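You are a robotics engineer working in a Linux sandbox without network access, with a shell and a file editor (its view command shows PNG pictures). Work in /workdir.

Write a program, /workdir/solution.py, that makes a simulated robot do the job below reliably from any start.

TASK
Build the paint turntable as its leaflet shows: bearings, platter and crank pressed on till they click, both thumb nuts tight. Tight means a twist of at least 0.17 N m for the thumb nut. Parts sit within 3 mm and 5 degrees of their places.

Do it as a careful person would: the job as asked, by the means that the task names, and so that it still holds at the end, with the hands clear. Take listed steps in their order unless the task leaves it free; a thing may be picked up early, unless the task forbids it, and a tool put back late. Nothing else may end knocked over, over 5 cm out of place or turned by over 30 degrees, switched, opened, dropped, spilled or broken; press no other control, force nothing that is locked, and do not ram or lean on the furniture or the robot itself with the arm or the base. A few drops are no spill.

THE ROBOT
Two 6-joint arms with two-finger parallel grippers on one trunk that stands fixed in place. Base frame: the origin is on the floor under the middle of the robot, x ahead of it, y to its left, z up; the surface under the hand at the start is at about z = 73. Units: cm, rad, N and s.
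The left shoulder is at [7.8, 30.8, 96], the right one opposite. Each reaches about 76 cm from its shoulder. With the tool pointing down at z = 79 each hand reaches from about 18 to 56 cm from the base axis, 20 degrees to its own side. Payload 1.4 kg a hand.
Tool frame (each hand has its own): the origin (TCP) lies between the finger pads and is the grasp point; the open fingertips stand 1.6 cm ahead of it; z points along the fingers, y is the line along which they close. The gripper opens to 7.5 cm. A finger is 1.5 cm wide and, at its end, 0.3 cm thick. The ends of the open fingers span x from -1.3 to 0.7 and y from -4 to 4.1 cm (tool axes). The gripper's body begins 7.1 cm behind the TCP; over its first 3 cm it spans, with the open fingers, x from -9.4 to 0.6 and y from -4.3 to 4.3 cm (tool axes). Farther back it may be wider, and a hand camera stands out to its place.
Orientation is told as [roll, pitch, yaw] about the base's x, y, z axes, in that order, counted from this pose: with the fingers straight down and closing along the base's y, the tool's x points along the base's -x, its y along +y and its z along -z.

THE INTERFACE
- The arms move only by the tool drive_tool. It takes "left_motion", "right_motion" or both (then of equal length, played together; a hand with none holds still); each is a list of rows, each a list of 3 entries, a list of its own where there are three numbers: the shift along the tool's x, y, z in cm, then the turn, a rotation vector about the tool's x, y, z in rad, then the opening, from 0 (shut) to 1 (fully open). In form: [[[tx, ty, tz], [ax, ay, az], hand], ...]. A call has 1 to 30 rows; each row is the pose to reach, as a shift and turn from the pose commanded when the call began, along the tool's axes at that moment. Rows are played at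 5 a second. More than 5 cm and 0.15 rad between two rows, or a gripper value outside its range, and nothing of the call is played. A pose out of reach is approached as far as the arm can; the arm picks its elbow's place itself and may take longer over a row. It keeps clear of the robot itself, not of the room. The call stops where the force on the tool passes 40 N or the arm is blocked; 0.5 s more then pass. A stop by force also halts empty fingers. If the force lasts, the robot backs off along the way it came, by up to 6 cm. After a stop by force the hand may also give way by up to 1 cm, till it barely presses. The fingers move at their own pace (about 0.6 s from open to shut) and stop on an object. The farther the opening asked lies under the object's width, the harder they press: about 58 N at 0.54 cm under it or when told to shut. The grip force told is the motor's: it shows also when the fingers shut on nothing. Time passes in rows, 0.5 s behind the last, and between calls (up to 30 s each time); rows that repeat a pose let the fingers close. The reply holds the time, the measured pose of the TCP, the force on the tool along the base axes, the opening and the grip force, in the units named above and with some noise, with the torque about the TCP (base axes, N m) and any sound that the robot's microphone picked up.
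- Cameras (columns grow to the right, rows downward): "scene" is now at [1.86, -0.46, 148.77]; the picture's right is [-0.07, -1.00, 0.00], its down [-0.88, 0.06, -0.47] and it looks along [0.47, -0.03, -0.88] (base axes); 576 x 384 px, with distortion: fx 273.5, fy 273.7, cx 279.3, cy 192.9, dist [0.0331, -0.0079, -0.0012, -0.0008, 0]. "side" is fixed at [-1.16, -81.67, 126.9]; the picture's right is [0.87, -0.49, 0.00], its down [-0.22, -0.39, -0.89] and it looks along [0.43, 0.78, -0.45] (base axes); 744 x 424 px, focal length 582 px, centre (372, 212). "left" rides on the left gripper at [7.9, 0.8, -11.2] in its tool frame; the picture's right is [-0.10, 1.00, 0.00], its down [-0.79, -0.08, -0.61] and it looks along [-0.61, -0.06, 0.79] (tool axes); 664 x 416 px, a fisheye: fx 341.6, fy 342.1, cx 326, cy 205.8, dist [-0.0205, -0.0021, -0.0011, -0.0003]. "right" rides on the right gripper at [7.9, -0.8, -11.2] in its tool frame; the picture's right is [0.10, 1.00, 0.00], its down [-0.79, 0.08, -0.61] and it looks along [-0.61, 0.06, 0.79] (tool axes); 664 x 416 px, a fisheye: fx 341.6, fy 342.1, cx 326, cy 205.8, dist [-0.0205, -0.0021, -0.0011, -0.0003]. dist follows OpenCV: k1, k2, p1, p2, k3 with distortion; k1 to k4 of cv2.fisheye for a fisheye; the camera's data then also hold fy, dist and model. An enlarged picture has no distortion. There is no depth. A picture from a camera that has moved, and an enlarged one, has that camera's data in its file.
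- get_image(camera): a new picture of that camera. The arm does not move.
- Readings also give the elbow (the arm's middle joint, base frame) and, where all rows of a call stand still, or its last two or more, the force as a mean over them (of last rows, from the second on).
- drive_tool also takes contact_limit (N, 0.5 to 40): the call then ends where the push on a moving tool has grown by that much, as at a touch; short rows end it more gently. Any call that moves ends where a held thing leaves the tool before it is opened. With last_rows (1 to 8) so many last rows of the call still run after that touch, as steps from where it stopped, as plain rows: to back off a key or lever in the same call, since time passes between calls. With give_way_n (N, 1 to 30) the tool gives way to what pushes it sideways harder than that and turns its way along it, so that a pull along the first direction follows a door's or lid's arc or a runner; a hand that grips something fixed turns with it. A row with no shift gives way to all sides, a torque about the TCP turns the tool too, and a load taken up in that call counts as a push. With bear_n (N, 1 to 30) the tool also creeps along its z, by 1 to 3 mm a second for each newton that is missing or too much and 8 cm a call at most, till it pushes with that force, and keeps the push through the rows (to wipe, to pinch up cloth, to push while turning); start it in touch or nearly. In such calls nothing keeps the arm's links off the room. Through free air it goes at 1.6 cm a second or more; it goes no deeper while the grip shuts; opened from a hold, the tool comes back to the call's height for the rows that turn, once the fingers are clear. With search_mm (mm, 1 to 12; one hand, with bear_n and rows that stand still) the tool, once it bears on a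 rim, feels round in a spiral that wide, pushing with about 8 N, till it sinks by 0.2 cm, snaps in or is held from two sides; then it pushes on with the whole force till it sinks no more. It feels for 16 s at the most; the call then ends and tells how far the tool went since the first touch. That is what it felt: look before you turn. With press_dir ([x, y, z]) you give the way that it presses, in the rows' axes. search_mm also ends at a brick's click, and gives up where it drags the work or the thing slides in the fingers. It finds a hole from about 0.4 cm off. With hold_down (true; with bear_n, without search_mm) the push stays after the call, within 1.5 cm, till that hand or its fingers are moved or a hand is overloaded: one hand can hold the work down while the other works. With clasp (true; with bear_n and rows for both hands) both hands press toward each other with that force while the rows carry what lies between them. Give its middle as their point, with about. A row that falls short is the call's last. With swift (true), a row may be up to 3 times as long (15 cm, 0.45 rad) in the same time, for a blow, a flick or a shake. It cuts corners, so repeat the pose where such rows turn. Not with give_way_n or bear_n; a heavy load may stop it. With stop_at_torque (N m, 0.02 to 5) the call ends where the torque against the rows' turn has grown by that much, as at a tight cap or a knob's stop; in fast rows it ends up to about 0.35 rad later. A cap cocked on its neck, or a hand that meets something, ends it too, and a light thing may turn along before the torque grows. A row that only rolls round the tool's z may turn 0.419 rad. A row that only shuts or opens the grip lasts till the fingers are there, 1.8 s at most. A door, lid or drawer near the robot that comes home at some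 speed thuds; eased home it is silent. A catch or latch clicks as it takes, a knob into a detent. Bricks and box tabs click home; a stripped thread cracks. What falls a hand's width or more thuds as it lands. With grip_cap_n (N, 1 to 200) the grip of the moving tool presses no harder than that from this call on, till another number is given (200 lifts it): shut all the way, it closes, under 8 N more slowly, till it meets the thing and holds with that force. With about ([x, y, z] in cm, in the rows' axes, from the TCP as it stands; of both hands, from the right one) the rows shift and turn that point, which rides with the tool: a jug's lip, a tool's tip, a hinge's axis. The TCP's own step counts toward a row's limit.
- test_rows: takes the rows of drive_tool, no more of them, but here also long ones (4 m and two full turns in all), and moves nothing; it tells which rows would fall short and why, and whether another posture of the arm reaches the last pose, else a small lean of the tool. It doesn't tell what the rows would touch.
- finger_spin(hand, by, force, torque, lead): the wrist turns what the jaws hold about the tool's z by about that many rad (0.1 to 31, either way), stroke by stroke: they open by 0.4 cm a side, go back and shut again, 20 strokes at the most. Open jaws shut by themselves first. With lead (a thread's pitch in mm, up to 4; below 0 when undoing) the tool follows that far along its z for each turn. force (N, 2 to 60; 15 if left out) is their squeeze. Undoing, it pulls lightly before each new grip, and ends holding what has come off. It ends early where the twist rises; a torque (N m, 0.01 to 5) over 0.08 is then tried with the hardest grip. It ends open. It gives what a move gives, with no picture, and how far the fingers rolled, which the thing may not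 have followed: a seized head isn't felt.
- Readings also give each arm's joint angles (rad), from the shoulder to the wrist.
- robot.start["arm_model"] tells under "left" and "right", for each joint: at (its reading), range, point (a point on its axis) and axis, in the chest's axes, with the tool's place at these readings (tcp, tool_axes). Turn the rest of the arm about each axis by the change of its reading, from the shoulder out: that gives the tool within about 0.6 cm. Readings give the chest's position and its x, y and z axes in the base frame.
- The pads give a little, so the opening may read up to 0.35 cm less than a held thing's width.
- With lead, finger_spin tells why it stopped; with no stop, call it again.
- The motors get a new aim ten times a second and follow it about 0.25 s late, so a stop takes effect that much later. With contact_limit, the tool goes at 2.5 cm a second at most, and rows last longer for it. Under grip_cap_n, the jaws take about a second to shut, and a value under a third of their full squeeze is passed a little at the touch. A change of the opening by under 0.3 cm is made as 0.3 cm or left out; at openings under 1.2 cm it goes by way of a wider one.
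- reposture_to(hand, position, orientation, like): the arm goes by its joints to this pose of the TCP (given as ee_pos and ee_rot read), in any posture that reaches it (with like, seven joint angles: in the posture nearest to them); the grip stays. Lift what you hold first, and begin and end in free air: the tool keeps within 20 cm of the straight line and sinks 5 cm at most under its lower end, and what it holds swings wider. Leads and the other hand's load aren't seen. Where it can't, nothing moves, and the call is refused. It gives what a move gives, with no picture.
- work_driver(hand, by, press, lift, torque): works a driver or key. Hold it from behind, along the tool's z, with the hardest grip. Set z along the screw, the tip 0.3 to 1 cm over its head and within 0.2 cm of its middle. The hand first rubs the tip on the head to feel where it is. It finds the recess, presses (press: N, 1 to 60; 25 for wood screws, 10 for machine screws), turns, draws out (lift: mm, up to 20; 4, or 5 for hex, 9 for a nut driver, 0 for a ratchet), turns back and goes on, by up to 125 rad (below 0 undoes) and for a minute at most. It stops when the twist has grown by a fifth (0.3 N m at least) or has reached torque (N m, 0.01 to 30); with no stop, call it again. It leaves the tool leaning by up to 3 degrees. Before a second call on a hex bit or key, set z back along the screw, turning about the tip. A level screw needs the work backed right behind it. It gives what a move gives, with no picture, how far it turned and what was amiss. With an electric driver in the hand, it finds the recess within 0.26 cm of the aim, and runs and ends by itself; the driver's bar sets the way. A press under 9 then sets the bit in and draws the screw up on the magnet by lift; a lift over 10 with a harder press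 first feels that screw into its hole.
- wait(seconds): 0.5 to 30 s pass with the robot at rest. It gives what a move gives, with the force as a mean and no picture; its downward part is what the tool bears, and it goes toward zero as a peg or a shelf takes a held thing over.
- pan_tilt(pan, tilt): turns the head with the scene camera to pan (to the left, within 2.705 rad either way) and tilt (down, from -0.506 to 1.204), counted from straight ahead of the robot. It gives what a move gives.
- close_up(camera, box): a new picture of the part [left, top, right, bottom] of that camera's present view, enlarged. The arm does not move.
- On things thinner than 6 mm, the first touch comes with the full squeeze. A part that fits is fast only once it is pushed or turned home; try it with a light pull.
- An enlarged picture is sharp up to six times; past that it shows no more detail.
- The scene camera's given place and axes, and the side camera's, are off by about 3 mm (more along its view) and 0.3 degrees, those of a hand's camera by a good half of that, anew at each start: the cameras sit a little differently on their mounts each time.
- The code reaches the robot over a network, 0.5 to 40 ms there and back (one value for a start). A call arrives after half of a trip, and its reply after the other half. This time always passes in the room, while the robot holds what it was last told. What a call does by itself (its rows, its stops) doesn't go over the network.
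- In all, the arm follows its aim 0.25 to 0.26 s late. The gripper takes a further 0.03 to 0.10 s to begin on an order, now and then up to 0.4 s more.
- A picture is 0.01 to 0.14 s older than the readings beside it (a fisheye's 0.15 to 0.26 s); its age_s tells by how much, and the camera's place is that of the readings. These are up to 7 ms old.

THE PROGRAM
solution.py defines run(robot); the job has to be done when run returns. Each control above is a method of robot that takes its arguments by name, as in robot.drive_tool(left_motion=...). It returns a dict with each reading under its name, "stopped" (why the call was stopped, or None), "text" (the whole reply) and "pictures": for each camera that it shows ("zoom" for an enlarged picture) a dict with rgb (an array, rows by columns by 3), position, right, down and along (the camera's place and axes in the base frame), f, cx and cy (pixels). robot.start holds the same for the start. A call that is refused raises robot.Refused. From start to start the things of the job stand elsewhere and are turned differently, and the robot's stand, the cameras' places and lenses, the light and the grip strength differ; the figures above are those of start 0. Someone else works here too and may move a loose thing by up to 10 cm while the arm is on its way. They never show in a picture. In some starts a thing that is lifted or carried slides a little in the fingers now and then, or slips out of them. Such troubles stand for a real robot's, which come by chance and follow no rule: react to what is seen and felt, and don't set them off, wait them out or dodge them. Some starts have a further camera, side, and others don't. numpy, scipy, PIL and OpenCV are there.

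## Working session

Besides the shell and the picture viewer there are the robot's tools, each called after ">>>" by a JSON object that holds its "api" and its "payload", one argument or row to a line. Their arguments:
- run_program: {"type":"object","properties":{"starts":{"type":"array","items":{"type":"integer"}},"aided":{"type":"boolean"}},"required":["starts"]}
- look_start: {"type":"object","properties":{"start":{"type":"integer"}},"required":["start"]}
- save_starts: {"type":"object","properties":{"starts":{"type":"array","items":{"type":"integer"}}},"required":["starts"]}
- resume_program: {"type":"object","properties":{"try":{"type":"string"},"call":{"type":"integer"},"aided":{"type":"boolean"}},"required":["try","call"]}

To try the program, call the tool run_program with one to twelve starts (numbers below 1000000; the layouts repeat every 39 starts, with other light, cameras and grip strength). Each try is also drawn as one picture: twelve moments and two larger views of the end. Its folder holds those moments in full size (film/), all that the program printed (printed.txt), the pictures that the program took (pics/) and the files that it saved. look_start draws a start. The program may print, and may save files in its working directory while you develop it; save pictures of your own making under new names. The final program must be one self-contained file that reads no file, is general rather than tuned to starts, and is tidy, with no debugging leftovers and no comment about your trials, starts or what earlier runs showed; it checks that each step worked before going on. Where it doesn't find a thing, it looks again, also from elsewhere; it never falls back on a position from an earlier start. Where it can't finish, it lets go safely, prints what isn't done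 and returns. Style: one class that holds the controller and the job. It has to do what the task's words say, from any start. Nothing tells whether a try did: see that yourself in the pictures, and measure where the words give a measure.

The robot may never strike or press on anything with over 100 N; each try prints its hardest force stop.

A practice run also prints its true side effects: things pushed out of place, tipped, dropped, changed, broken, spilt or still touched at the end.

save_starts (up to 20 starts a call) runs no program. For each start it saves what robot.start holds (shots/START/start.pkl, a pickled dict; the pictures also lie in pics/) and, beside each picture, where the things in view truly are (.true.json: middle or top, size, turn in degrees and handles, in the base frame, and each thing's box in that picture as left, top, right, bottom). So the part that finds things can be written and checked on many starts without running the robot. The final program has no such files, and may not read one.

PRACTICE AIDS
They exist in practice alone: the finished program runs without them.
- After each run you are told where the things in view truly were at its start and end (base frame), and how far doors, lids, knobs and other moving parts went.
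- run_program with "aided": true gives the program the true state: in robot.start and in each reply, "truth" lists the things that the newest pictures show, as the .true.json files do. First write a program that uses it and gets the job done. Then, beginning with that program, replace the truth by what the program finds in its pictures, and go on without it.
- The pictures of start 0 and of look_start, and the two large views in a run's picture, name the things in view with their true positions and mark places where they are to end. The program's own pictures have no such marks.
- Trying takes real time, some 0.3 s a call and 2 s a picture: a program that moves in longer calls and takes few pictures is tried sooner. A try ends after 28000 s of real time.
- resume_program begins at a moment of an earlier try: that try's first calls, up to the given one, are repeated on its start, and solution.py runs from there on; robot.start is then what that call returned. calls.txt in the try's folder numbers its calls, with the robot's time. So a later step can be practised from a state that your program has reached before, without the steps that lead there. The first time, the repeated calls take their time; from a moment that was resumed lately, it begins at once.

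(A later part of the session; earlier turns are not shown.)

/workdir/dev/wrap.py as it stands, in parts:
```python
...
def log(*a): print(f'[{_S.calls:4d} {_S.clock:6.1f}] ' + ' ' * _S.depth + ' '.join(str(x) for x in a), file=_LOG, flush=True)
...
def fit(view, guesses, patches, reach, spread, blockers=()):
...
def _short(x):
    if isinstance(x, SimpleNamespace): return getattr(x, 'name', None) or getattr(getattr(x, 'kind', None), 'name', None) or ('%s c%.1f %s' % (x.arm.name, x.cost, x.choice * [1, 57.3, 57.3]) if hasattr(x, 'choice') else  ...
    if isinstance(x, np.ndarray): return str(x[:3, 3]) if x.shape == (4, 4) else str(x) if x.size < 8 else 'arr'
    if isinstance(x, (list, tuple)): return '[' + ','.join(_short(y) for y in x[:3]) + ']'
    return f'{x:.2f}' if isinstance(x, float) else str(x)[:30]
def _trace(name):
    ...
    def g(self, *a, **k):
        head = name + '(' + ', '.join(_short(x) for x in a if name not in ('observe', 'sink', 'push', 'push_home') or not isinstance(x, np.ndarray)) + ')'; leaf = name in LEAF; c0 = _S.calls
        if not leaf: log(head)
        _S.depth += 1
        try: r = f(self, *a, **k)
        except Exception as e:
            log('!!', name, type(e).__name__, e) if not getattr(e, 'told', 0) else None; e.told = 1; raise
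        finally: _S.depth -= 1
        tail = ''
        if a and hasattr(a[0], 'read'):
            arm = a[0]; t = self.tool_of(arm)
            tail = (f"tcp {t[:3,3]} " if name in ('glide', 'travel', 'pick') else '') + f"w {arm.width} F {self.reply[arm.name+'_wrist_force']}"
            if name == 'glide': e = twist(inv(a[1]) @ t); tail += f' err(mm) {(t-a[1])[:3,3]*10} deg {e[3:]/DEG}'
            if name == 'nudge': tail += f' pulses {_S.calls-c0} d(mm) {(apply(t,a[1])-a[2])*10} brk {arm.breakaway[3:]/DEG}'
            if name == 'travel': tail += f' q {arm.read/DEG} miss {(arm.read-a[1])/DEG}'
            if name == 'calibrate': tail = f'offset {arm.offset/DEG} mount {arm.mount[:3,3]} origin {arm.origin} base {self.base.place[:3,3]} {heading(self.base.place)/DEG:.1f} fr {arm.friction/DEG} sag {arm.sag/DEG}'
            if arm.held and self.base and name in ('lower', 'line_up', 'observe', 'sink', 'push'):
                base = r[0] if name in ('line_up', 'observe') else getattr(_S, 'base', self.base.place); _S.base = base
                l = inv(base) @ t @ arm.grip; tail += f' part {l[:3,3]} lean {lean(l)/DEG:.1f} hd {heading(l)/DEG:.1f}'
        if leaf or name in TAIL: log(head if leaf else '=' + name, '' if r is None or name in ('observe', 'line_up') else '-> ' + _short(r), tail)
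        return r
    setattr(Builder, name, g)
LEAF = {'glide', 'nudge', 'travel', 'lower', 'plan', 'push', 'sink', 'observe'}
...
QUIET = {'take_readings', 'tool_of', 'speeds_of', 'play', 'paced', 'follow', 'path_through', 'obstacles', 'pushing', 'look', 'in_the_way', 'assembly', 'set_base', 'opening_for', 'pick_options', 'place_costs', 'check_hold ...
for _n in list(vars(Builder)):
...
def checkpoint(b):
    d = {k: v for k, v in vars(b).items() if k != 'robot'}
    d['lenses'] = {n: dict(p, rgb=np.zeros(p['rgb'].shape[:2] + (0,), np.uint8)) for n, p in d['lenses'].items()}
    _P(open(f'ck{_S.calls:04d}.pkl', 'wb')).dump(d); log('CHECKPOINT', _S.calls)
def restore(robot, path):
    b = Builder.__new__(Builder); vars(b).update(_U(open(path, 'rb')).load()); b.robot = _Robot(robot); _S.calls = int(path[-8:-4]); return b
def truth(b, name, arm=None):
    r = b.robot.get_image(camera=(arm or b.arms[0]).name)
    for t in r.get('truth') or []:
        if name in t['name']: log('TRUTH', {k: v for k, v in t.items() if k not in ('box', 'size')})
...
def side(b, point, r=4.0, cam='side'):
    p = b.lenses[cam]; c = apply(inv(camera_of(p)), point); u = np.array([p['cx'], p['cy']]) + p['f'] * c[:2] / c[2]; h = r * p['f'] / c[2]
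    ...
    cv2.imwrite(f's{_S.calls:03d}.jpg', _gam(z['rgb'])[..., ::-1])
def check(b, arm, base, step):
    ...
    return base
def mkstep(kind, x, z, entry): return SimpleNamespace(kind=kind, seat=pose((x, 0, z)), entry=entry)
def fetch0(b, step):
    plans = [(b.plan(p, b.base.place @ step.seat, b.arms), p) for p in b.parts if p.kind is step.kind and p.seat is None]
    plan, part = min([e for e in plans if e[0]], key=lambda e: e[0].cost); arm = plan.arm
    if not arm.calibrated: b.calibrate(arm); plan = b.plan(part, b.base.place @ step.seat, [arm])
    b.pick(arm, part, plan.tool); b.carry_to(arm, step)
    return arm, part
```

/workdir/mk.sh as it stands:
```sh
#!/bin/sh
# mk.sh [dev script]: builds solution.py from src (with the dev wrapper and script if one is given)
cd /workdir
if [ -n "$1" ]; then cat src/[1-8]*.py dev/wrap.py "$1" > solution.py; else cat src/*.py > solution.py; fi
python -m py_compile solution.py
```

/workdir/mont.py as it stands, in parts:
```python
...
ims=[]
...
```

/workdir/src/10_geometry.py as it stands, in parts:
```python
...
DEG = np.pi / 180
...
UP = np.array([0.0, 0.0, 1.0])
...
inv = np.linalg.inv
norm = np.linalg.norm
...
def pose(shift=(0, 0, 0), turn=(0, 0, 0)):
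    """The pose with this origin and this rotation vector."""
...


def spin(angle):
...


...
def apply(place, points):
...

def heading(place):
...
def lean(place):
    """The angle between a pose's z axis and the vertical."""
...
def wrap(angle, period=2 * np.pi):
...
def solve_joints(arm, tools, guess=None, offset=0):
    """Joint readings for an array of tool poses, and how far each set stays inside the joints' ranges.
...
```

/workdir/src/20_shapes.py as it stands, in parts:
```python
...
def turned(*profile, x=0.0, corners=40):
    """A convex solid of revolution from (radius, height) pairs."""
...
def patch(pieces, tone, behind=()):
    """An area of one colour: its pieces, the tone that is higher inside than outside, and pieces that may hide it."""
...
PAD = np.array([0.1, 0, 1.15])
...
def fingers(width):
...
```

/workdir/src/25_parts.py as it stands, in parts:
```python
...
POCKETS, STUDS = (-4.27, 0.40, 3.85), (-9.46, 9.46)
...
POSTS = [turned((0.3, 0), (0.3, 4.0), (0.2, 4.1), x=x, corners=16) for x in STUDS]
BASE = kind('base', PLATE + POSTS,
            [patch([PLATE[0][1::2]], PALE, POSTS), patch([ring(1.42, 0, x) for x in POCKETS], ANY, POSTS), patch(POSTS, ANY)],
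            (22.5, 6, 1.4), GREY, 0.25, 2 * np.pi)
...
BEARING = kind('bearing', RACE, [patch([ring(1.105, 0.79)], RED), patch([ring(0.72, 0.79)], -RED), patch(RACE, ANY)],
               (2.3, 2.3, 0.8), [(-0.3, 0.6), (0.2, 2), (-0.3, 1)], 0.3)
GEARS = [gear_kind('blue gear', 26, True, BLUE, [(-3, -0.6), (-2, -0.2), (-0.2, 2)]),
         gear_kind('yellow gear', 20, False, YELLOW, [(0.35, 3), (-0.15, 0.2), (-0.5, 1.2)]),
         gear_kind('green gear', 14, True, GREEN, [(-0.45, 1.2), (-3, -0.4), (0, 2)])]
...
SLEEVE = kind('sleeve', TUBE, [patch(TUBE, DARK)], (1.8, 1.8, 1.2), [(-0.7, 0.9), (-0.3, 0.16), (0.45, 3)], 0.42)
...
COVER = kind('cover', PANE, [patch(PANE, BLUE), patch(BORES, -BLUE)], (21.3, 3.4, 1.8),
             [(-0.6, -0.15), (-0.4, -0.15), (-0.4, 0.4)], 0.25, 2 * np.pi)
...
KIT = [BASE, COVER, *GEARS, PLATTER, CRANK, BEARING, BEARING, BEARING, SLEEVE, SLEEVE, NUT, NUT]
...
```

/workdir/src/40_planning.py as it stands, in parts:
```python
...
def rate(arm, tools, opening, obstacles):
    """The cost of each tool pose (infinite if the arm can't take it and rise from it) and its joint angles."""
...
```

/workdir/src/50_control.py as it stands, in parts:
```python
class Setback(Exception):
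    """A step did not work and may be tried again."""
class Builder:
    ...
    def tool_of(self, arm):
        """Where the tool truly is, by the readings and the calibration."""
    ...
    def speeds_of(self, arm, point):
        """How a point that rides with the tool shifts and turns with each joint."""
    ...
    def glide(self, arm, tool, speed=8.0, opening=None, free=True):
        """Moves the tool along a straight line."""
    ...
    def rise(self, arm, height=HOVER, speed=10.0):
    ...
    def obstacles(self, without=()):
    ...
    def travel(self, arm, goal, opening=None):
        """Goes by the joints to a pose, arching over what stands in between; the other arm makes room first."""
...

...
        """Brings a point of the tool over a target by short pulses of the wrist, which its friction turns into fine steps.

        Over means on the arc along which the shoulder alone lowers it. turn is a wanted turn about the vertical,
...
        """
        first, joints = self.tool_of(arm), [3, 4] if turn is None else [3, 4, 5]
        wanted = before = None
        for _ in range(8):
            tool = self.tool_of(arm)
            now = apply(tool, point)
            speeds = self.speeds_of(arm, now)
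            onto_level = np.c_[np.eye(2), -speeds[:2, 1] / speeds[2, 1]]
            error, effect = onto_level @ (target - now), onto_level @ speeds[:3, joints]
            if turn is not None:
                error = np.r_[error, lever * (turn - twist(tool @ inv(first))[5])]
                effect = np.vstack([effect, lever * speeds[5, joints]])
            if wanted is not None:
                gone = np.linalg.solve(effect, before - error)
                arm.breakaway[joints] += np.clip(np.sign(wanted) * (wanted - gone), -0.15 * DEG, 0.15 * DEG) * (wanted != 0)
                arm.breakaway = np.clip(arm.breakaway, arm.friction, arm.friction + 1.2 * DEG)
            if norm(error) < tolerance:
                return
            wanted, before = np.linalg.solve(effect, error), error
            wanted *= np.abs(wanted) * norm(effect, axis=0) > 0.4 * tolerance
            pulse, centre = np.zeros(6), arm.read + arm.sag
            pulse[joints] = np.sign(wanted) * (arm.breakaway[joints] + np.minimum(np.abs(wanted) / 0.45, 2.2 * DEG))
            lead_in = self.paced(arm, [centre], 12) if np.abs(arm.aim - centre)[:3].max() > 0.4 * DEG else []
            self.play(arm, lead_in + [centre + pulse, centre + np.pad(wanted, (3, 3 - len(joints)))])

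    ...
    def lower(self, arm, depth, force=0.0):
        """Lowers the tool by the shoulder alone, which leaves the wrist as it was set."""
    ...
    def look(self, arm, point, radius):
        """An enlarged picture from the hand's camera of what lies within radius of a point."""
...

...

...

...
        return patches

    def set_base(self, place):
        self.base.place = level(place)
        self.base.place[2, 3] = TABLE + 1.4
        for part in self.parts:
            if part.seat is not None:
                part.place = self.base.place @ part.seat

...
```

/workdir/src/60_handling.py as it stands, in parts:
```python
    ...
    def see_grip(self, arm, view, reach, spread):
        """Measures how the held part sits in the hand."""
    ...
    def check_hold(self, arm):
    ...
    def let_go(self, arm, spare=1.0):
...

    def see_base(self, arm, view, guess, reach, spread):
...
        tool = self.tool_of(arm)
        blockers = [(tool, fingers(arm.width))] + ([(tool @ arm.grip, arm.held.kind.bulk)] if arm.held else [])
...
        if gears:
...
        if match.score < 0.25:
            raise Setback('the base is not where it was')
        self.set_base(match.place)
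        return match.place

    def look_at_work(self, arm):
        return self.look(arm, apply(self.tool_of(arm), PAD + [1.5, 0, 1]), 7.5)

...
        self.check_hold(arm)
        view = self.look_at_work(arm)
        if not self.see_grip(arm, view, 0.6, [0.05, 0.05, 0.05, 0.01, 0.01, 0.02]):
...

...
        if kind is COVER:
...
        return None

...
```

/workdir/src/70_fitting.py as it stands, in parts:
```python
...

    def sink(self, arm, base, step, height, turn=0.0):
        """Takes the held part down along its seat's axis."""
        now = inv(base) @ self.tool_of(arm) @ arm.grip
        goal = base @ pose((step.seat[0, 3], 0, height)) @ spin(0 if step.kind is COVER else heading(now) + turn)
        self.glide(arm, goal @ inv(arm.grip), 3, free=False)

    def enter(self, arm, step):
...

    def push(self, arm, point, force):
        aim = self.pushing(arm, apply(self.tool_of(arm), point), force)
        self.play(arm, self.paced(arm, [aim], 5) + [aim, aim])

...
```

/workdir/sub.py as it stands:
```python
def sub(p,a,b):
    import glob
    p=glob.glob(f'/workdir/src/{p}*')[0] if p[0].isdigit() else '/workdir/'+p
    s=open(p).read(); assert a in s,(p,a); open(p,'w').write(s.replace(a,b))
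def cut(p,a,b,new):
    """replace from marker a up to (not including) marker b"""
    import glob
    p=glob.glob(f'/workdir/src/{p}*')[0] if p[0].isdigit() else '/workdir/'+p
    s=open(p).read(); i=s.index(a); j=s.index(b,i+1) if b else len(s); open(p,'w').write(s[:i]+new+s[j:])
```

View /workdir/pics/m.png

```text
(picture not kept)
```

```bash
cd /workdir
cat > lg.sh <<'EOF'
#!/bin/sh
# lg.sh [run dir or ''] [extra exclude pattern] [from call] [to call]
R=${1:-$(ls -d /workdir/runs/* | tail -1)}
grep -v "glide(\|travel(\|nudge(\|fit pic.*score 0\.[4-9]\|let_go\|get_image\|line_up(r\|line_up(l\|${2:-zzzz}" $R/log.txt | awk -v a=${3:-0} -v b=${4:-99999} '{n=substr($0,2,4)+0; if(n>=a&&n<=b) print}' | sed 's/  */ /g; s/\[ /[/g' | cut -c1-170
EOF
chmod +x lg.sh
cat > /tmp/e.py <<'EOF'
from sub import *
cut('50','    def assembly(self):','    def set_base','''    def fitted(self, *kinds):
        return [part for part in self.parts if part.seat is not None and any(part.kind is kind for kind in kinds or KIT)]

    def assembly(self, gears=()):
        """The patches of the base, its bearings and sleeves and these of its gears, with what may hide them."""
        def solids(parts):
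            return [apply(part.seat, piece) for part in parts for piece in part.kind.bulk]

        patches = [patch(each.pieces, each.tone, each.behind + solids(self.fitted())) for each in BASE.patches]
        for part in self.fitted(BEARING, SLEEVE) + list(gears):
            others = [other for other in self.fitted() if other is not part and other.kind is not BEARING]
            patches += [patch([apply(part.seat, piece) for piece in each.pieces], each.tone, POSTS + solids(others))
                        for each in part.kind.patches[:2]]
        return patches

''')
cut('60','    def see_base(',None,'''    def see_base(self, arm, view, guess, reach, spread):
        """Measures the base, and how the gears on it are turned."""
        tool = self.tool_of(arm)
        blockers = [(tool, fingers(arm.width))] + ([(tool @ arm.grip, arm.held.kind.bulk)] if arm.held else [])
        match, gears = fit(view, [guess], self.assembly(), reach, spread, blockers), []
        for gear in [] if self.fitted(COVER) else self.fitted(*GEARS):
            turns = [match.place @ gear.seat @ spin(gear.kind.period * share) for share in (0, 0.25, 0.5, 0.75)]
            teeth = fit(view, turns, gear.kind.patches, 0.4, [0.2, 0.2, 0.05, 0.01, 0.01, 0.1], blockers)
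            if teeth.score > 0.3 and teeth.count > 50:
                gear.seat = pose(gear.seat[:3, 3]) @ spin(heading(inv(match.place) @ teeth.place))
                gears.append(gear)
        if gears:
            match = fit(view, [match.place], self.assembly(gears), 0.4, spread, blockers)
        if match.score < 0.25:
            raise Setback('the base is not where it was')
        self.set_base(match.place)
        return match.place

    def look_at_work(self, arm):
        return self.look(arm, apply(self.tool_of(arm), PAD + [1.5, 0, 1]), 7.5)

    def observe(self, arm, base, roughly=False):
        """Measures the held part and the base in one picture. Returns the base's pose and the part's pose on it."""
        self.check_hold(arm)
        view = self.look_at_work(arm)
        if not self.see_grip(arm, view, 0.6, [0.05, 0.05, 0.05, 0.01, 0.01, 0.02]):
            raise Setback(f'the {arm.held.kind.name} is not seen in the hand')
        reach, spread = (1.5, [0.5, 0.5, 0.3, 0.01, 0.01, 0.02]) if roughly else (0.5, [0.12, 0.12, 0.1, 0.005, 0.005, 0.005])
        base = self.see_base(arm, view, base, reach, spread)
        return base, inv(base) @ self.tool_of(arm) @ arm.grip

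    def wanted_turn(self, kind, angle):
        """How far a part with this heading on the base has to turn to go on; None if that does not matter."""
        if kind is COVER:
            return wrap(-angle)
        if kind in GEARS[1:]:
            neighbour, = self.fitted(GEARS[GEARS.index(kind) - 1])
            return wrap((0.5 - heading(neighbour.seat) / neighbour.kind.period) * kind.period - angle, kind.period)
        return None

    def carry_to(self, arm, step):
        """Brings the held part over its seat, turned as suits the arm and its camera best."""
        kind = step.kind
        turns = [0] if kind is COVER else np.arange(36) * 10 * DEG
        tools = np.array([self.base.place @ step.seat @ spin(turn) @ inv(arm.grip) for turn in turns])
        costs, angles = rate(arm, pose(0.3 * UP) @ tools, kind.hold.width + 1, self.obstacles())
        over = pose((step.entry + 2.3 - step.seat[2, 3]) * UP) @ tools
        costs[solve_joints(arm, over, angles, arm.offset)[1] < 0.03] = np.inf
        k = np.argmin(costs + 0.2 * norm(angles - arm.read, axis=1) + 1.5 * (tools[:, :3, 1] @ self.base.place[:3, 1]) ** 2)
        if np.isinf(costs[k]):
            raise Setback(f'the {kind.name} does not reach its place in this grip')
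        self.travel(arm, solve_joints(arm, over[k], angles[k], arm.offset)[0][0])

    def line_up(self, arm, step):
        """Sets the held part just over the mouth of its seat, by the camera. Returns what was seen there last."""
        kind, base = step.kind, self.base.place
        gap = 0.6 if kind in GEARS[1:] else 0.35
        for attempt in range(8):
            base, local = self.observe(arm, base, attempt == 0)
            now, turn = base @ local, self.wanted_turn(kind, heading(local))
            mouth = base @ pose((step.seat[0, 3], 0, step.entry)) @ spin(heading(local) + (turn or 0))
            arc = self.speeds_of(arm, now[:3, 3])[:3, 1]
            arc /= arc[2]
            above = now[2, 3] - mouth[2, 3]
            miss = norm(mouth[:3, 3] + above * arc - now[:3, 3])
            turn_miss = abs(turn or 0) * (9 if kind is COVER else 1)
            if abs(above - gap - 0.1) > 0.3 or miss > 0.45 or turn_miss > 0.3 or lean(local) > (0.02 if kind is COVER else 0.04):
                self.glide(arm, pose(gap * arc) @ mouth @ inv(arm.grip), 4)
                turn = turn and wrap(heading(mouth) - heading(self.tool_of(arm) @ arm.grip))
            elif max(miss, turn_miss) < 0.05 + 0.008 * attempt:
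                break
            self.nudge(arm, arm.grip[:3, 3], mouth[:3, 3], turn, 9 if kind is COVER else 1)
        return base, inv(base) @ self.tool_of(arm) @ arm.grip
''')
sub('50','def nudge(self, arm, point, target, turn=None, tolerance=0.025):','def nudge(self, arm, point, target, turn=None, lever=1, tolerance=0.03):')
sub('50','turn is a wanted turn about the vertical.','turn is a wanted turn about the vertical,\n        which counts as a shift at the end of lever.')
sub('50','5 * (turn - twist','lever * (turn - twist')
sub('50','5 * speeds[5, joints]','lever * speeds[5, joints]')
cut('70','    def enter(','    def push(','''    def sink(self, arm, base, step, height, turn=0.0):
        """Takes the held part down along its seat's axis."""
        now = inv(base) @ self.tool_of(arm) @ arm.grip
        goal = base @ pose((step.seat[0, 3], 0, height)) @ spin(0 if step.kind is COVER else heading(now) + turn)
        self.glide(arm, goal @ inv(arm.grip), 3, free=False)

    def enter(self, arm, step):
        """Starts the held part on its seat. Returns the base's pose and the part's pose on it."""
        for _ in range(5):
            base, local = self.line_up(arm, step)
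            self.lower(arm, local[2, 3] - step.entry + 0.1, 1.0)
            for turn in (0, 0.08, -0.16)[:3 if step.kind in GEARS else 1]:
                self.sink(arm, base, step, max(step.entry - 0.9, step.seat[2, 3] - 0.15), turn)
                base, local = self.observe(arm, base)
                if local[2, 3] < step.entry - 0.4:
                    return base, local
            self.rise(arm, 1.2, 4)
        raise Setback(f'the {step.kind.name} does not go on')

''')
sub('dev/wrap.py','b.carry_to(arm, step.seat, step.entry)','b.carry_to(arm, step)')
sub('dev/wrap.py',"base = r if name == 'line_up' else","base = r[0] if name in ('line_up', 'observe') else")
sub('dev/wrap.py',"name in ('lower', 'line_up', 'sink', 'push')","name in ('lower', 'line_up', 'observe', 'sink', 'push')")
sub('dev/wrap.py',"'push', 'sink'}","'push', 'sink', 'observe'}")
sub('dev/wrap.py',"'loose', 'heard',","'loose', 'heard', 'fitted', 'wanted_turn',")
sub('dev/wrap.py',"""tail = f"tcp {t[:3,3]} w {arm.width} F {self.reply[arm.name+'_wrist_force']}\"""","""tail = (f"tcp {t[:3,3]} " if name in ('glide', 'travel', 'pick') else '') + f"w {arm.width} F {self.reply[arm.name+'_wrist_force']}\"""")
sub('dev/wrap.py',"'' if r is None else '-> ' + _short(r)","'' if r is None or name in ('observe', 'line_up') else '-> ' + _short(r)")
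sub('dev/wrap.py',"head = name + '(' + ', '.join(_short(x) for x in a) + ')';","head = name + '(' + ', '.join(_short(x) for x in a if name not in ('observe', 'sink', 'push', 'push_home') or not isinstance(x, np.ndarray)) + ')';")
sub('dev/wrap.py',"TAIL = {'calibrate', 'line_up', 'sink', 'press', 'pick'}","TAIL = {'calibrate', 'pick'}")
EOF
python /tmp/e.py
cat > dev/x3.py <<'EOF'
def run(robot):
    b = restore(robot, '/workdir/runs/023_start12/ck0246.pkl'); arm = b.arms[0]
    for p in b.fitted(): p.seat[2, 3] = -0.3
    try:
      for step in [mkstep(GEARS[2], POCKETS[2], -0.3, 0.42), mkstep(SLEEVE, STUDS[0], 0, 4.0), mkstep(SLEEVE, STUDS[1], 0, 4.0), mkstep(COVER, 0, 2.0, 4.15)]:
        arm, part = fetch0(b, step); checkpoint(b)
        base, local = b.enter(arm, step); b.sink(arm, base, step, step.seat[2, 3] - 0.1); check(b, arm, base, step); side(b, base[:3, 3], 8)
        b.let_go(arm); part.seat = step.seat; b.set_base(b.base.place); b.rise(arm); truth(b, step.kind.name); checkpoint(b)
    except Setback as e: print(e)
EOF
./mk.sh dev/x3.py
```

```text
(no output)
```

>>> {"api": "resume_program", "payload": {
  "try": "runs/023_start12",
  "call": 246,
  "aided": true
}}

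```text
start 12: the program ran to its end; ended at 420 s after 132 calls; force stops 0; side effects: tt cover is still touched; picture: runs/024_start12/film.png
truly, at the start (base frame, cm): turntable base middle [36.6, -10.3, 75.8], turned -84.0 degrees; blue gear middle [52.0, -9.0, 76.0], turned -90.0 degrees; yellow gear middle [47.4, -27.5, 74.7], turned -9.0 degrees; green gear middle [37.5, -27.9, 75.3], turned 158.0 degrees; spacer sleeve middle [51.9, 18.3, 74.0], turned 34.0 degrees; spacer sleeve middle [59.4, 4.9, 74.0], turned -28.0 degrees; clear cover middle [26.9, -8.5, 74.6], turned -89.0 degrees; ball bearing middle [33.9, 11.6, 73.4], turned 151.0 degrees; ball bearing middle [21.7, 7.3, 73.4], turned -113.0 degrees; ball bearing middle [21.2, -2.5, 73.4], turned -124.0 degrees; thumb nut middle [28.0, 10.8, 73.7], turned 15.0 degrees; thumb nut middle [43.5, -17.4, 73.7], turned 87.0 degrees; white platter middle [46.8, 10.8, 74.0], turned 134.0 degrees; red crank middle [46.1, 2.3, 73.9], turned -174.0 degrees; blue pipe middle [31.5, -38.5, 78.1], turned 90.0 degrees; white pipe middle [36.5, -38.5, 78.1], turned 90.0 degrees
truly, at the end (base frame, cm): turntable base middle [36.7, -10.3, 75.8], turned -84.0 degrees; blue gear middle [36.2, -6.0, 76.5], turned -79.0 degrees; yellow gear middle [36.7, -10.6, 75.8], turned -63.0 degrees; green gear middle [37.0, -14.0, 76.5], turned -180.0 degrees; spacer sleeve middle [35.7, -0.8, 75.6], turned 15.0 degrees; spacer sleeve middle [37.6, -19.6, 75.6], turned -42.0 degrees; clear cover middle [36.5, -10.1, 81.3], turned -84.0 degrees; ball bearing middle [36.7, -10.6, 74.5], turned 127.0 degrees; ball bearing middle [37.0, -14.1, 74.5], turned -155.0 degrees; ball bearing middle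 [36.2, -6.0, 74.5], turned -158.0 degrees; thumb nut middle [28.0, 10.8, 73.7], turned 15.0 degrees; thumb nut middle [43.5, -17.4, 73.7], turned 87.0 degrees; red crank middle [46.1, 2.3, 73.9], turned -174.0 degrees; blue valve middle [28.2, -55.6, 76.2], turned -145.0 degrees; orange valve middle [28.0, -62.8, 76.2], turned -110.0 degrees; white pipe middle [36.5, -38.5, 78.1], turned 90.0 degrees
the cover is not seen in the hand
```

```bash
cd /workdir; ./lg.sh
```

```text
[246 0.0] plan(green gear, [36.59 -13.56 74.1 ], [right,left]) -> right c1.0 [0. 330.02 0. ] 
[246 0.0] pick(right, green gear, [37.45 -27.47 76.86])
[255 275.2] =pick tcp [37.54 -27.8 82.64] w 1.06 F [-0.5, -0.1, -3.3]
[255 275.2] carry_to(right, green gear)
[256 277.8] CHECKPOINT 256
[256 277.8] enter(right, green gear)
[257 277.8] observe(right, True) w 1.06 F [-5.7, -3.6, 0.2] part [3.62 0.17 3.22] lean 0.3 hd 119.9
[261 282.1] observe(right, False) w 1.04 F [1.0, 1.3, -1.4] part [3.53 0.38 1.07] lean 0.8 hd 110.5
[266 286.2] observe(right, False) w 1.04 F [-1.1, 0.0, -1.0] part [3.76 0.4 1.06] lean 1.2 hd 110.1
[267 288.4] lower(right, 0.74, 1.00) w 1.04 F [-6.3, -2.6, 3.0] part [3.9 -0.16 0.19] lean 1.5 hd 110.2
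[268 289.7] sink(right, green gear, -0.45, 0) w 1.04 F [0.4, 0.8, 1.5] part [3.89 0.07 -0.47] lean 0.2 hd 110.4
[269 289.7] observe(right) w 1.04 F [0.4, 0.8, 1.5] part [3.85 0.11 -0.38] lean 0.3 hd 110.4
[270 291.6] sink(right, green gear, -0.40) w 1.04 F [-0.1, 0.1, -0.8] part [3.81 0.13 -0.29] lean 0.3 hd 110.4
[271 291.6] CHECK green gear off(mm) [-0.11 1.16 -3.92] lean 0.2 hd 110.6 ray [-0.06 -0.46 0.89] F [-0.1, 0.1, -0.8]
[276 296.0] TRUTH {'name': 'green gear', 'centre': [37.0, -14.0, 76.5], 'yaw': -180.0, 'tilt': 0, 'foot_top_z': [74.1, 78.8]}
[276 296.0] CHECKPOINT 276
[276 296.0] plan(sleeve, [35.28 -0.58 74.4 ], [right,left]) -> right c8.7 [0. 0. 46.] 
[276 296.0] plan(sleeve, [35.28 -0.58 74.4 ], [right,left]) -> left c3.1 [0. 45. 0.] 
[276 296.0] calibrate(left)
[284 312.4] fit pic284 score 0.29 n 288 d(mm) [-5.74 3.46 0.83] (deg) [1.88 -1.5 1.09] at [36.01 -8.8 74.48] lean 2.4
[286 315.1] fit pic286 score 0.39 n 340 d(mm) [2.06 -5.33 -9.52] (deg) [2.08 1.88 1.39] at [35.22 -9.67 73.45] lean 2.8
[286 315.1] =calibrate offset [-1.42 1.28 -0.6 4.9 0.72 -0.98] mount [7.91 0.87 -11.19] origin [0.69 -0.49 0.12] base [36.23 -9.99 74.4 ] -84.0 fr [0.34 1.52 1.1 0.92 0.6
[286 315.1] plan(sleeve, [35.24 -0.58 74.4 ], [left]) -> left c0.7 [0. 30. 0.] 
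[286 315.1] pick(left, sleeve, [51.8 18.71 75.3 ])
[297 329.9] =pick tcp [50.53 18.88 80.13] w 1.48 F [-0.3, -0.4, -2.9]
[297 329.9] carry_to(left, sleeve)
[298 332.6] CHECKPOINT 298
[298 332.6] enter(left, sleeve)
[299 332.6] fit pic299 score 0.05 n 27 d(mm) [-0.17 0.03 -0.01] (deg) [0. -0. 0.16] at [36.38 -14.03 73.87] lean 0.2
[299 332.6] observe(left, True) w 1.48 F [1.7, -0.1, 0.4] part [-9.79 -0.18 6.03] lean 0.8 hd 70.5
[305 338.5] fit pic305 score 0.00 n 0 d(mm) [0. 0. 0.] (deg) [-0. -0. 0.] at [36.48 -14.1 74.1 ] lean 0.4
[305 338.5] observe(left, False) w 1.48 F [4.4, -4.6, -0.2] part [-9.37 0.06 4.28] lean 0.5 hd 70.8
[306 340.6] lower(left, 0.38, 1.00) w 1.48 F [-3.2, 3.8, 0.1] part [-9.6 -0.21 3.6 ] lean 0.8 hd 70.8
[307 342.1] sink(left, sleeve, 3.10, 0) w 1.48 F [0.2, -0.1, 2.9] part [-9.55 -0.12 3.18] lean 0.2 hd 70.7
[308 342.1] fit pic308 score 0.33 n 176 d(mm) [-0.18 -0.49 -0.12] (deg) [-0.09 -0.05 0.2 ] at [35.94 -10.69 74.07] lean 0.8
[308 342.1] fit pic308 score 0.00 n 0 d(mm) [0. 0. 0.] (deg) [-0. 0. 0.] at [36.34 -14.1 74.09] lean 0.7
[308 342.1] observe(left) w 1.48 F [0.2, -0.1, 2.9] part [-9.53 -0.07 3.36] lean 0.1 hd 70.9
[309 344.8] sink(left, sleeve, -0.10) w 1.48 F [-1.1, 1.8, 5.6] part [-9.5 -0.18 0.23] lean 0.2 hd 70.9
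[310 344.8] fit pic310 score 0.20 n 90 d(mm) [0.53 -0.5 0.07] (deg) [0.01 0.02 3.77] at [35.99 -10.78 74.06] lean 0.9
[310 344.8] fit pic310 score 0.00 n 0 d(mm) [0. 0. 0.] (deg) [0. 0. 0.] at [36.34 -14.14 74.05] lean 0.9
[310 344.8] CHECK sleeve off(mm) [-0.76 -1.61 2.34] lean 0.1 hd 70.9 ray [-0.01 -0.52 0.85] F [-1.1, 1.8, 5.6]
[315 349.1] TRUTH {'name': 'spacer sleeve', 'centre': [35.7, -0.8, 75.6], 'yaw': 15.0, 'tilt': 0, 'foot_top_z': [74.6, 76.6]}
[315 349.1] TRUTH {'name': 'spacer sleeve', 'centre': [59.4, 4.9, 74.0], 'yaw': -28.0, 'tilt': 0, 'foot_top_z': [73.0, 75.0]}
[315 349.1] CHECKPOINT 315
[315 349.1] plan(sleeve, [36.89 -19.75 74.4 ], [right,left]) -> left c8.2 [0. 0. 46.] 
[315 349.1] pick(left, sleeve, [58.42 5.38 75.26])
[324 360.6] lower(left, 0.26) w 3.39 F [-6.3, 3.1, 3.1]
[327 363.7] =pick tcp [58.32 5.64 81. ] w 1.46 F [-0.9, 1.8, -3.1]
[327 363.7] carry_to(left, sleeve)
[328 366.8] CHECKPOINT 328
[328 366.8] enter(left, sleeve)
[329 366.8] fit pic329 score 0.00 n 0 d(mm) [-0. 0. 0.] (deg) [-0. -0. -0.] at [36.23 -5.8 74.1 ] lean 0.5
[329 366.8] fit pic329 score 0.35 n 217 d(mm) [-1.8 0.34 -0.06] (deg) [-0.17 0.51 7.68] at [37.21 -13.68 74.04] lean 0.9
[329 366.8] fit pic329 score 0.37 n 387 d(mm) [-1.71 -3.99 2.73] (deg) [-1.06 -0.22 -0. ] at [36.32 -9.92 74.64] lean 0.9
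[329 366.8] observe(left, True) w 1.46 F [-4.0, 9.2, -0.2] part [10.03 -0.97 6.22] lean 0.8 hd 78.2
[334 371.9] fit pic334 score 0.00 n 0 d(mm) [-0. 0. 0.] (deg) [-0. -0. -0.] at [35.95 -5.95 74.51] lean 0.9
[334 371.9] fit pic334 score 0.33 n 71 d(mm) [-0.57 0.16 -0.33] (deg) [-0.16 0.19 0.11] at [36.48 -10.54 74.44] lean 1.1
[334 371.9] fit pic334 score 0.38 n 215 d(mm) [-0.59 0.23 -0.5 ] (deg) [-0.02 -0.15 25.32] at [36.93 -13.95 74.4 ] lean 0.8
[334 371.9] fit pic334 score 0.37 n 406 d(mm) [-0.46 -0.68 -0.05] (deg) [-0.09 -0.36 -0.1 ] at [36.39 -10.15 74.78] lean 0.9
[334 371.9] observe(left, False) w 1.46 F [-2.5, 5.6, -0.2] part [9.45 0.04 4.55] lean 0.3 hd 78.4
[341 377.9] fit pic341 score 0.00 n 0 d(mm) [0. 0. 0.] (deg) [0. -0. 0.] at [36.02 -5.93 74.5 ] lean 0.9
[341 377.9] fit pic341 score 0.23 n 47 d(mm) [-2.03 0.39 -0.05] (deg) [0. -0.06 5.88] at [36.47 -10.39 74.47] lean 0.8
[341 377.9] fit pic341 score 0.39 n 219 d(mm) [-0.6 0.44 -0.36] (deg) [-0.19 -0.13 -0.03] at [36.99 -13.91 74.41] lean 0.9
[341 377.9] fit pic341 score 0.37 n 376 d(mm) [-0.69 -1.09 0.48] (deg) [-0.23 -0.23 -0.1 ] at [36.43 -10.11 74.82] lean 1.0
[341 377.9] observe(left, False) w 1.46 F [-1.3, 2.4, -0.7] part [9.73 0.04 4.76] lean 0.4 hd 78.2
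[348 385.1] fit pic348 score 0.00 n 0 d(mm) [0. 0. -0.] (deg) [-0. 0. 0.] at [35.95 -5.93 74.53] lean 1.0
[348 385.1] fit pic348 score 0.29 n 58 d(mm) [-1.52 -0.18 -0.12] (deg) [0.01 0.03 2.43] at [36.38 -10.47 74.48] lean 1.0
[348 385.1] fit pic348 score 0.39 n 216 d(mm) [-0.4 0.48 -0.46] (deg) [-0.22 -0.16 0.3 ] at [36.93 -13.93 74.42] lean 1.0
[348 385.1] fit pic348 score 0.37 n 371 d(mm) [-0.58 -0.89 0.39] (deg) [-0.2 -0.21 -0.11] at [36.37 -10.12 74.84] lean 1.1
[348 385.1] observe(left, False) w 1.46 F [-1.0, 5.5, -0.7] part [9.62 0.13 4.64] lean 0.3 hd 78.4
[354 390.2] fit pic354 score 0.00 n 0 d(mm) [0. -0. 0.] (deg) [-0. 0. -0.] at [35.93 -5.91 74.61] lean 1.1
[354 390.2] fit pic354 score 0.31 n 58 d(mm) [-2.01 -0.75 -0.17] (deg) [0. -0.02 4.75] at [36.29 -10.46 74.56] lean 1.1
[354 390.2] fit pic354 score 0.37 n 217 d(mm) [-0.05 0.51 -0.75] (deg) [-0.21 -0.15 -0.03] at [36.93 -13.93 74.47] lean 1.1
[354 390.2] fit pic354 score 0.35 n 406 d(mm) [-0.35 -0.53 0.21] (deg) [-0.14 -0.14 -0.07] at [36.39 -10.12 74.9 ] lean 1.2
[354 390.2] observe(left, False) w 1.46 F [-1.0, 3.7, -1.0] part [9.61 0.03 4.56] lean 1.0 hd 78.2
[355 392.6] lower(left, 0.66, 1.00) w 1.46 F [-2.5, 6.8, 1.5] part [9.39 -0.04 3.58] lean 1.6 hd 78.1
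[356 394.7] sink(left, sleeve, 3.10, 0) w 1.46 F [3.4, -9.3, -1.3] part [9.59 -0.04 3.21] lean 0.5 hd 78.0
[357 394.7] fit pic357 score 0.00 n 0 d(mm) [0. -0. 0.] (deg) [0. -0. 0.] at [35.84 -6.04 74.63] lean 1.0
[357 394.7] fit pic357 score 0.23 n 57 d(mm) [-1.12 1.09 0.03] (deg) [-0.04 -0.03 3.78] at [36.37 -10.52 74.6 ] lean 1.0
[357 394.7] fit pic357 score 0.37 n 219 d(mm) [0.11 0.63 -0.79] (deg) [-0.29 -0.07 -0.33] at [36.85 -14.07 74.49] lean 1.1
[357 394.7] fit pic357 score 0.39 n 351 d(mm) [-0.26 -0.25 0.11] (deg) [-0.06 -0.11 -0.16] at [36.32 -10.26 74.91] lean 1.0
[357 394.7] observe(left) w 1.46 F [3.4, -9.3, -1.3] part [9.47 0.1 3.19] lean 0.8 hd 78.3
[358 398.2] sink(left, sleeve, -0.10) w 1.46 F [-0.1, 0.4, 3.7] part [9.53 -0.06 -0.21] lean 0.5 hd 78.4
[359 398.2] fit pic359 score 0.00 n 0 d(mm) [0. 0. -0.] (deg) [-0. 0. -0.] at [35.74 -6.1 74.45] lean 1.0
[359 398.2] fit pic359 score 0.34 n 38 d(mm) [-1.89 0.98 -0.24] (deg) [0.03 0.09 6.01] at [36.19 -10.54 74.39] lean 1.1
[359 398.2] fit pic359 score 0.32 n 216 d(mm) [0.21 0.92 -0.53] (deg) [-0.33 -0.05 0.1 ] at [36.75 -14.12 74.33] lean 1.1
[359 398.2] fit pic359 score 0.37 n 327 d(mm) [-0.35 0.14 -0.22] (deg) [-0.01 -0.16 -0.06] at [36.24 -10.31 74.69] lean 0.9
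[359 398.2] CHECK sleeve off(mm) [0.32 0.39 -0.12] lean 0.7 hd 78.5 ray [-0.37 -0.89 0.27] F [-0.1, 0.4, 3.7]
[364 402.5] TRUTH {'name': 'spacer sleeve', 'centre': [35.7, -0.8, 75.6], 'yaw': 15.0, 'tilt': 0, 'foot_top_z': [74.6, 76.6]}
[364 402.5] TRUTH {'name': 'spacer sleeve', 'centre': [37.6, -19.6, 75.6], 'yaw': -42.0, 'tilt': 0, 'foot_top_z': [74.6, 76.6]}
[364 402.5] CHECKPOINT 364
[364 402.5] plan(cover, [36.24 -10.31 76.4 ], [right,left]) -> left c1.9 [0. 0. 8.] 
[364 402.5] pick(left, cover, [26.72 -8.05 76. ])
[376 417.4] fit pic376 score 0.35 n 252 d(mm) [-0.47 0.3 1.61] (deg) [3.75 -0.03 -0.26] at [26.53 -9.21 79.95] lean 2.6
[376 417.4] =pick tcp [26.53 -9.13 81.42] w 3.11 F [-0.6, -0.5, -4.6]
[376 417.4] carry_to(left, cover)
[377 419.5] CHECKPOINT 377
[377 419.5] enter(left, cover)
[378 419.5] fit pic378 score 0.25 n 290 d(mm) [0.36 0.11 0.29] (deg) [0.09 0.34 0.09] at [36.37 -10.29 80.73] lean 0.7
[378 419.5] !! observe Setback the cover is not seen in the hand
```

```bash
cd /workdir && R=runs/024_start12; python mont.py pics/m.png 3 0.75 $R/v{284,305,348,367,376,378}.jpg; cat dev/dims.py; grep "fit pic3[67]" $R/log.txt | cut -c1-150 | tail -4
```

```text
# parametric shapes for measuring
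def ring(r,z,x=0,y=0,n=40):
    a=np.arange(n)*2*np.pi/n; k=1+(np.pi/n)**2/3 if n>8 else 1
    return np.c_[x+k*r*np.cos(a),y+k*r*np.sin(a),np.full(n,float(z))]
def turned(*profile,**kw): return np.vstack([ring(r,z,**kw) for r,z in profile])
def block(xs,ys,zs): return np.array([[x,y,z] for x in xs for y in ys for z in zs],float)
def patch(pieces,tone,behind=()): return SimpleNamespace(pieces=pieces,tone=np.array(tone,float),behind=list(behind))
BLUE=np.array([-1,0,1.]);GREEN=np.array([-.5,1,-.5]);YELLOW=np.array([.5,.5,-1]);RED=np.array([1,-1.,0]);DARK=-np.ones(3)/4;PALE=np.array([-.9,.1,1.1]);ANY=np.zeros(3)
def gear(n,tone,H,ra=.2,rr=.25,z0=.7,z1=1.7,zs=3.3,rs=.6,hx=.58,hc=.15,hh=.2,hy=0,w=.12,c=.12,cr=.08,stub=.49):
    r=n*.1
    tooth=np.array([[x,s*y,z] for s in(1,-1) for x,y,z in[(r-rr-.02,w*.9,z0+c),(r-rr-.02,w*.9,z1-c),(r-.02,w,z0+c),(r-.02,w,z1-c),(r+ra,.03,z0+c),(r+ra,.03,z1-c),(r+ra-cr,.015,z0),(r+ra-cr,.015,z1),(r-rr-.02,.025,z0),(r-rr-.02,.025,z1)]])
    P=[turned((r-rr,z0),(r-rr,z1)),turned((stub-.1,0),(stub,.1),(stub,z0))]+[apply(spin(2*np.pi*k/n),tooth) for k in range(n)]
    if H>4: P+=[turned((rs,z1),(rs,zs)),apply(spin(hy),turned((hx,zs),(hx,H-hh),(hx-hc,H),n=6))]
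    else: P+=[turned((rs,z1),(rs,H-hh),(rs-hc,H))]
    return [patch(P,tone)]
def show(view,place,patches,im=None,sc=1,hidden=None,col=(255,0,255)):
    if im is None: im=cv2.resize((255*(view.image/255)**.75).astype(np.uint8),None,fx=sc,fy=sc,interpolation=cv2.INTER_CUBIC)
    for u in pixels(view,outline(view,place,patches,hidden)[0]):
        cv2.circle(im,tuple(np.round(((u+.5)*sc-.5)*16).astype(int)),10,col,-1,cv2.LINE_AA,4)
    return im
def crop(view,place,patches,size=480,hidden=None):
    u=pixels(view,outline(view,place,patches)[0])
    if len(u)==0: return np.zeros((size,size,3),np.uint8)
    c=(u.min(0)+u.max(0))/2; s=(u.max(0)-u.min(0)).max()*1.25+10; sc=size/s
    M=np.array([[sc,0,size/2-c[0]*sc],[0,sc,size/2-c[1]*sc]])
    im=cv2.warpAffine((255*(view.image/255)**.75).astype(np.uint8),M,(size,size),flags=cv2.INTER_CUBIC)
    for p in pixels(view,outline(view,place,patches,hidden)[0]):
        cv2.circle(im,tuple(np.round((M@np.r_[p,1])*16).astype(int)),10,(255,0,255),-1,cv2.LINE_AA,4)
    return im
def sheet(ims,n,out='pics/m.png'):
    ims=list(ims)
    while len(ims)%n: ims.append(ims[0]*0)
    cv2.imwrite(out,np.vstack([np.hstack(ims[i:i+n]) for i in range(0,len(ims),n)])[...,::-1])
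def tune(make,par,steps,items,rounds=3,spread=(1,1,1,.1,.1,.3),verbose=True):
    # items: [view, place, extra(dict)] ; joint linear least squares on shape parameters by coordinate descent on score
    def total(par,upd=False):
        s=0
        for it in items:
            pl,sc,n=refine(it[0],it[1],make(par,it[2]),it[1],spread,reaches=(4,2))
            s+=sc
            if upd: it[1]=pl
        return s/len(items)
    best=total(par,True)
    for r in range(rounds):
        for k,d in steps.items():
            d=d/2**r
            for sg in(1,-1):
                moved=False
                while True:
                    p=dict(par); 
                    for kk in k.split('+'): p[kk]+=sg*d
                    s=total(p)
                    if s>best+1e-4: par=p; best=max(s,total(par,True)); moved=True
                    else: break
                if moved: break
        best=total(par,True)
        if verbose: print(round(best,3),{k:round(v,3) for k,v in par.items()},flush=True)
    return par
[ 366  406.3]  fit pic366 score 0.52 n 265 d(mm) [ 7.04 -4.25 -2.67] (deg) [ 0.26 -0.29  0.16] at [26.28 -8.83 74.02] lean 0.8
[ 369  409.7]  fit pic369 score 0.45 n 285 d(mm) [3.25 0.14 1.16] (deg) [ 0.27 -0.03  0.42] at [26.3  -9.15 74.14] lean 0.7
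[ 376  417.4]  fit pic376 score 0.35 n 252 d(mm) [-0.47  0.3   1.61] (deg) [ 3.75 -0.03 -0.26] at [26.53 -9.21 79.95] lean 2.6
[ 378  419.5]    fit pic378 score 0.25 n 290 d(mm) [0.36 0.11 0.29] (deg) [0.09 0.34 0.09] at [ 36.37 -10.29  80.73] lean 0.7Traceback (most recent call last):
  File "/workdir/mont.py", line 7, in <module>
    im=np.array(Image.open(f).convert('RGB'))
                ~~~~~~~~~~^^^
    fp = builtins.open(filename, "rb")
FileNotFoundError: [Errno 2] No such file or directory: 'runs/024_start12/v367.jpg'
```

View /workdir/pics/m.png

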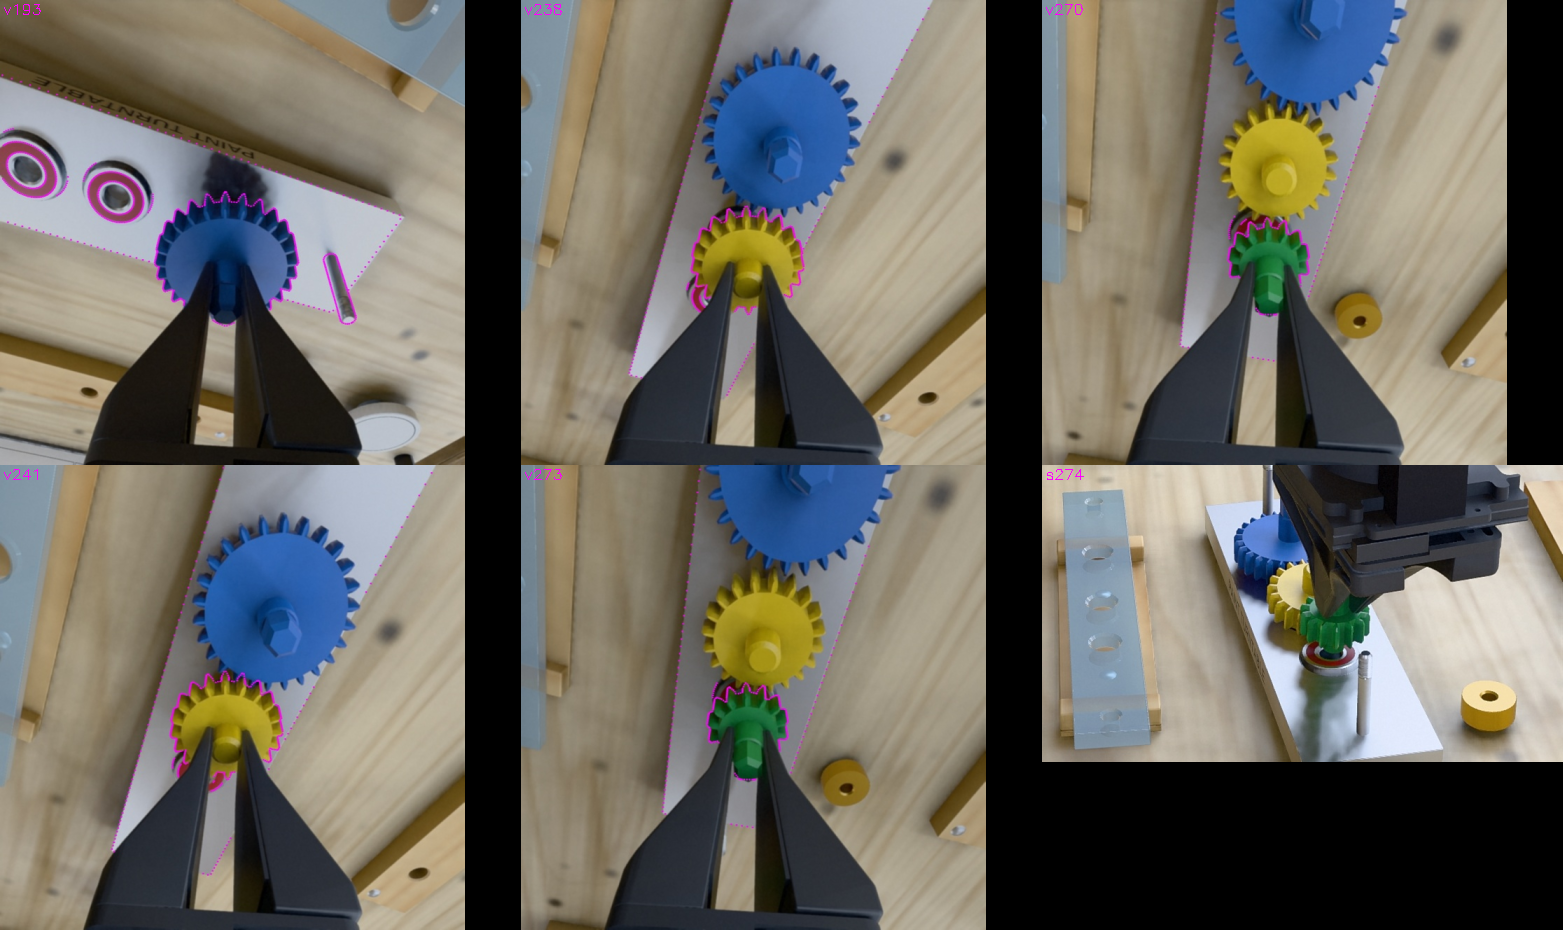

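```bash
cd /workdir && R=runs/024_start12; python mont.py pics/m.png 3 0.7 $R/v{284,305,348,369,376,378}.jpg
```

```text
(no output)
```

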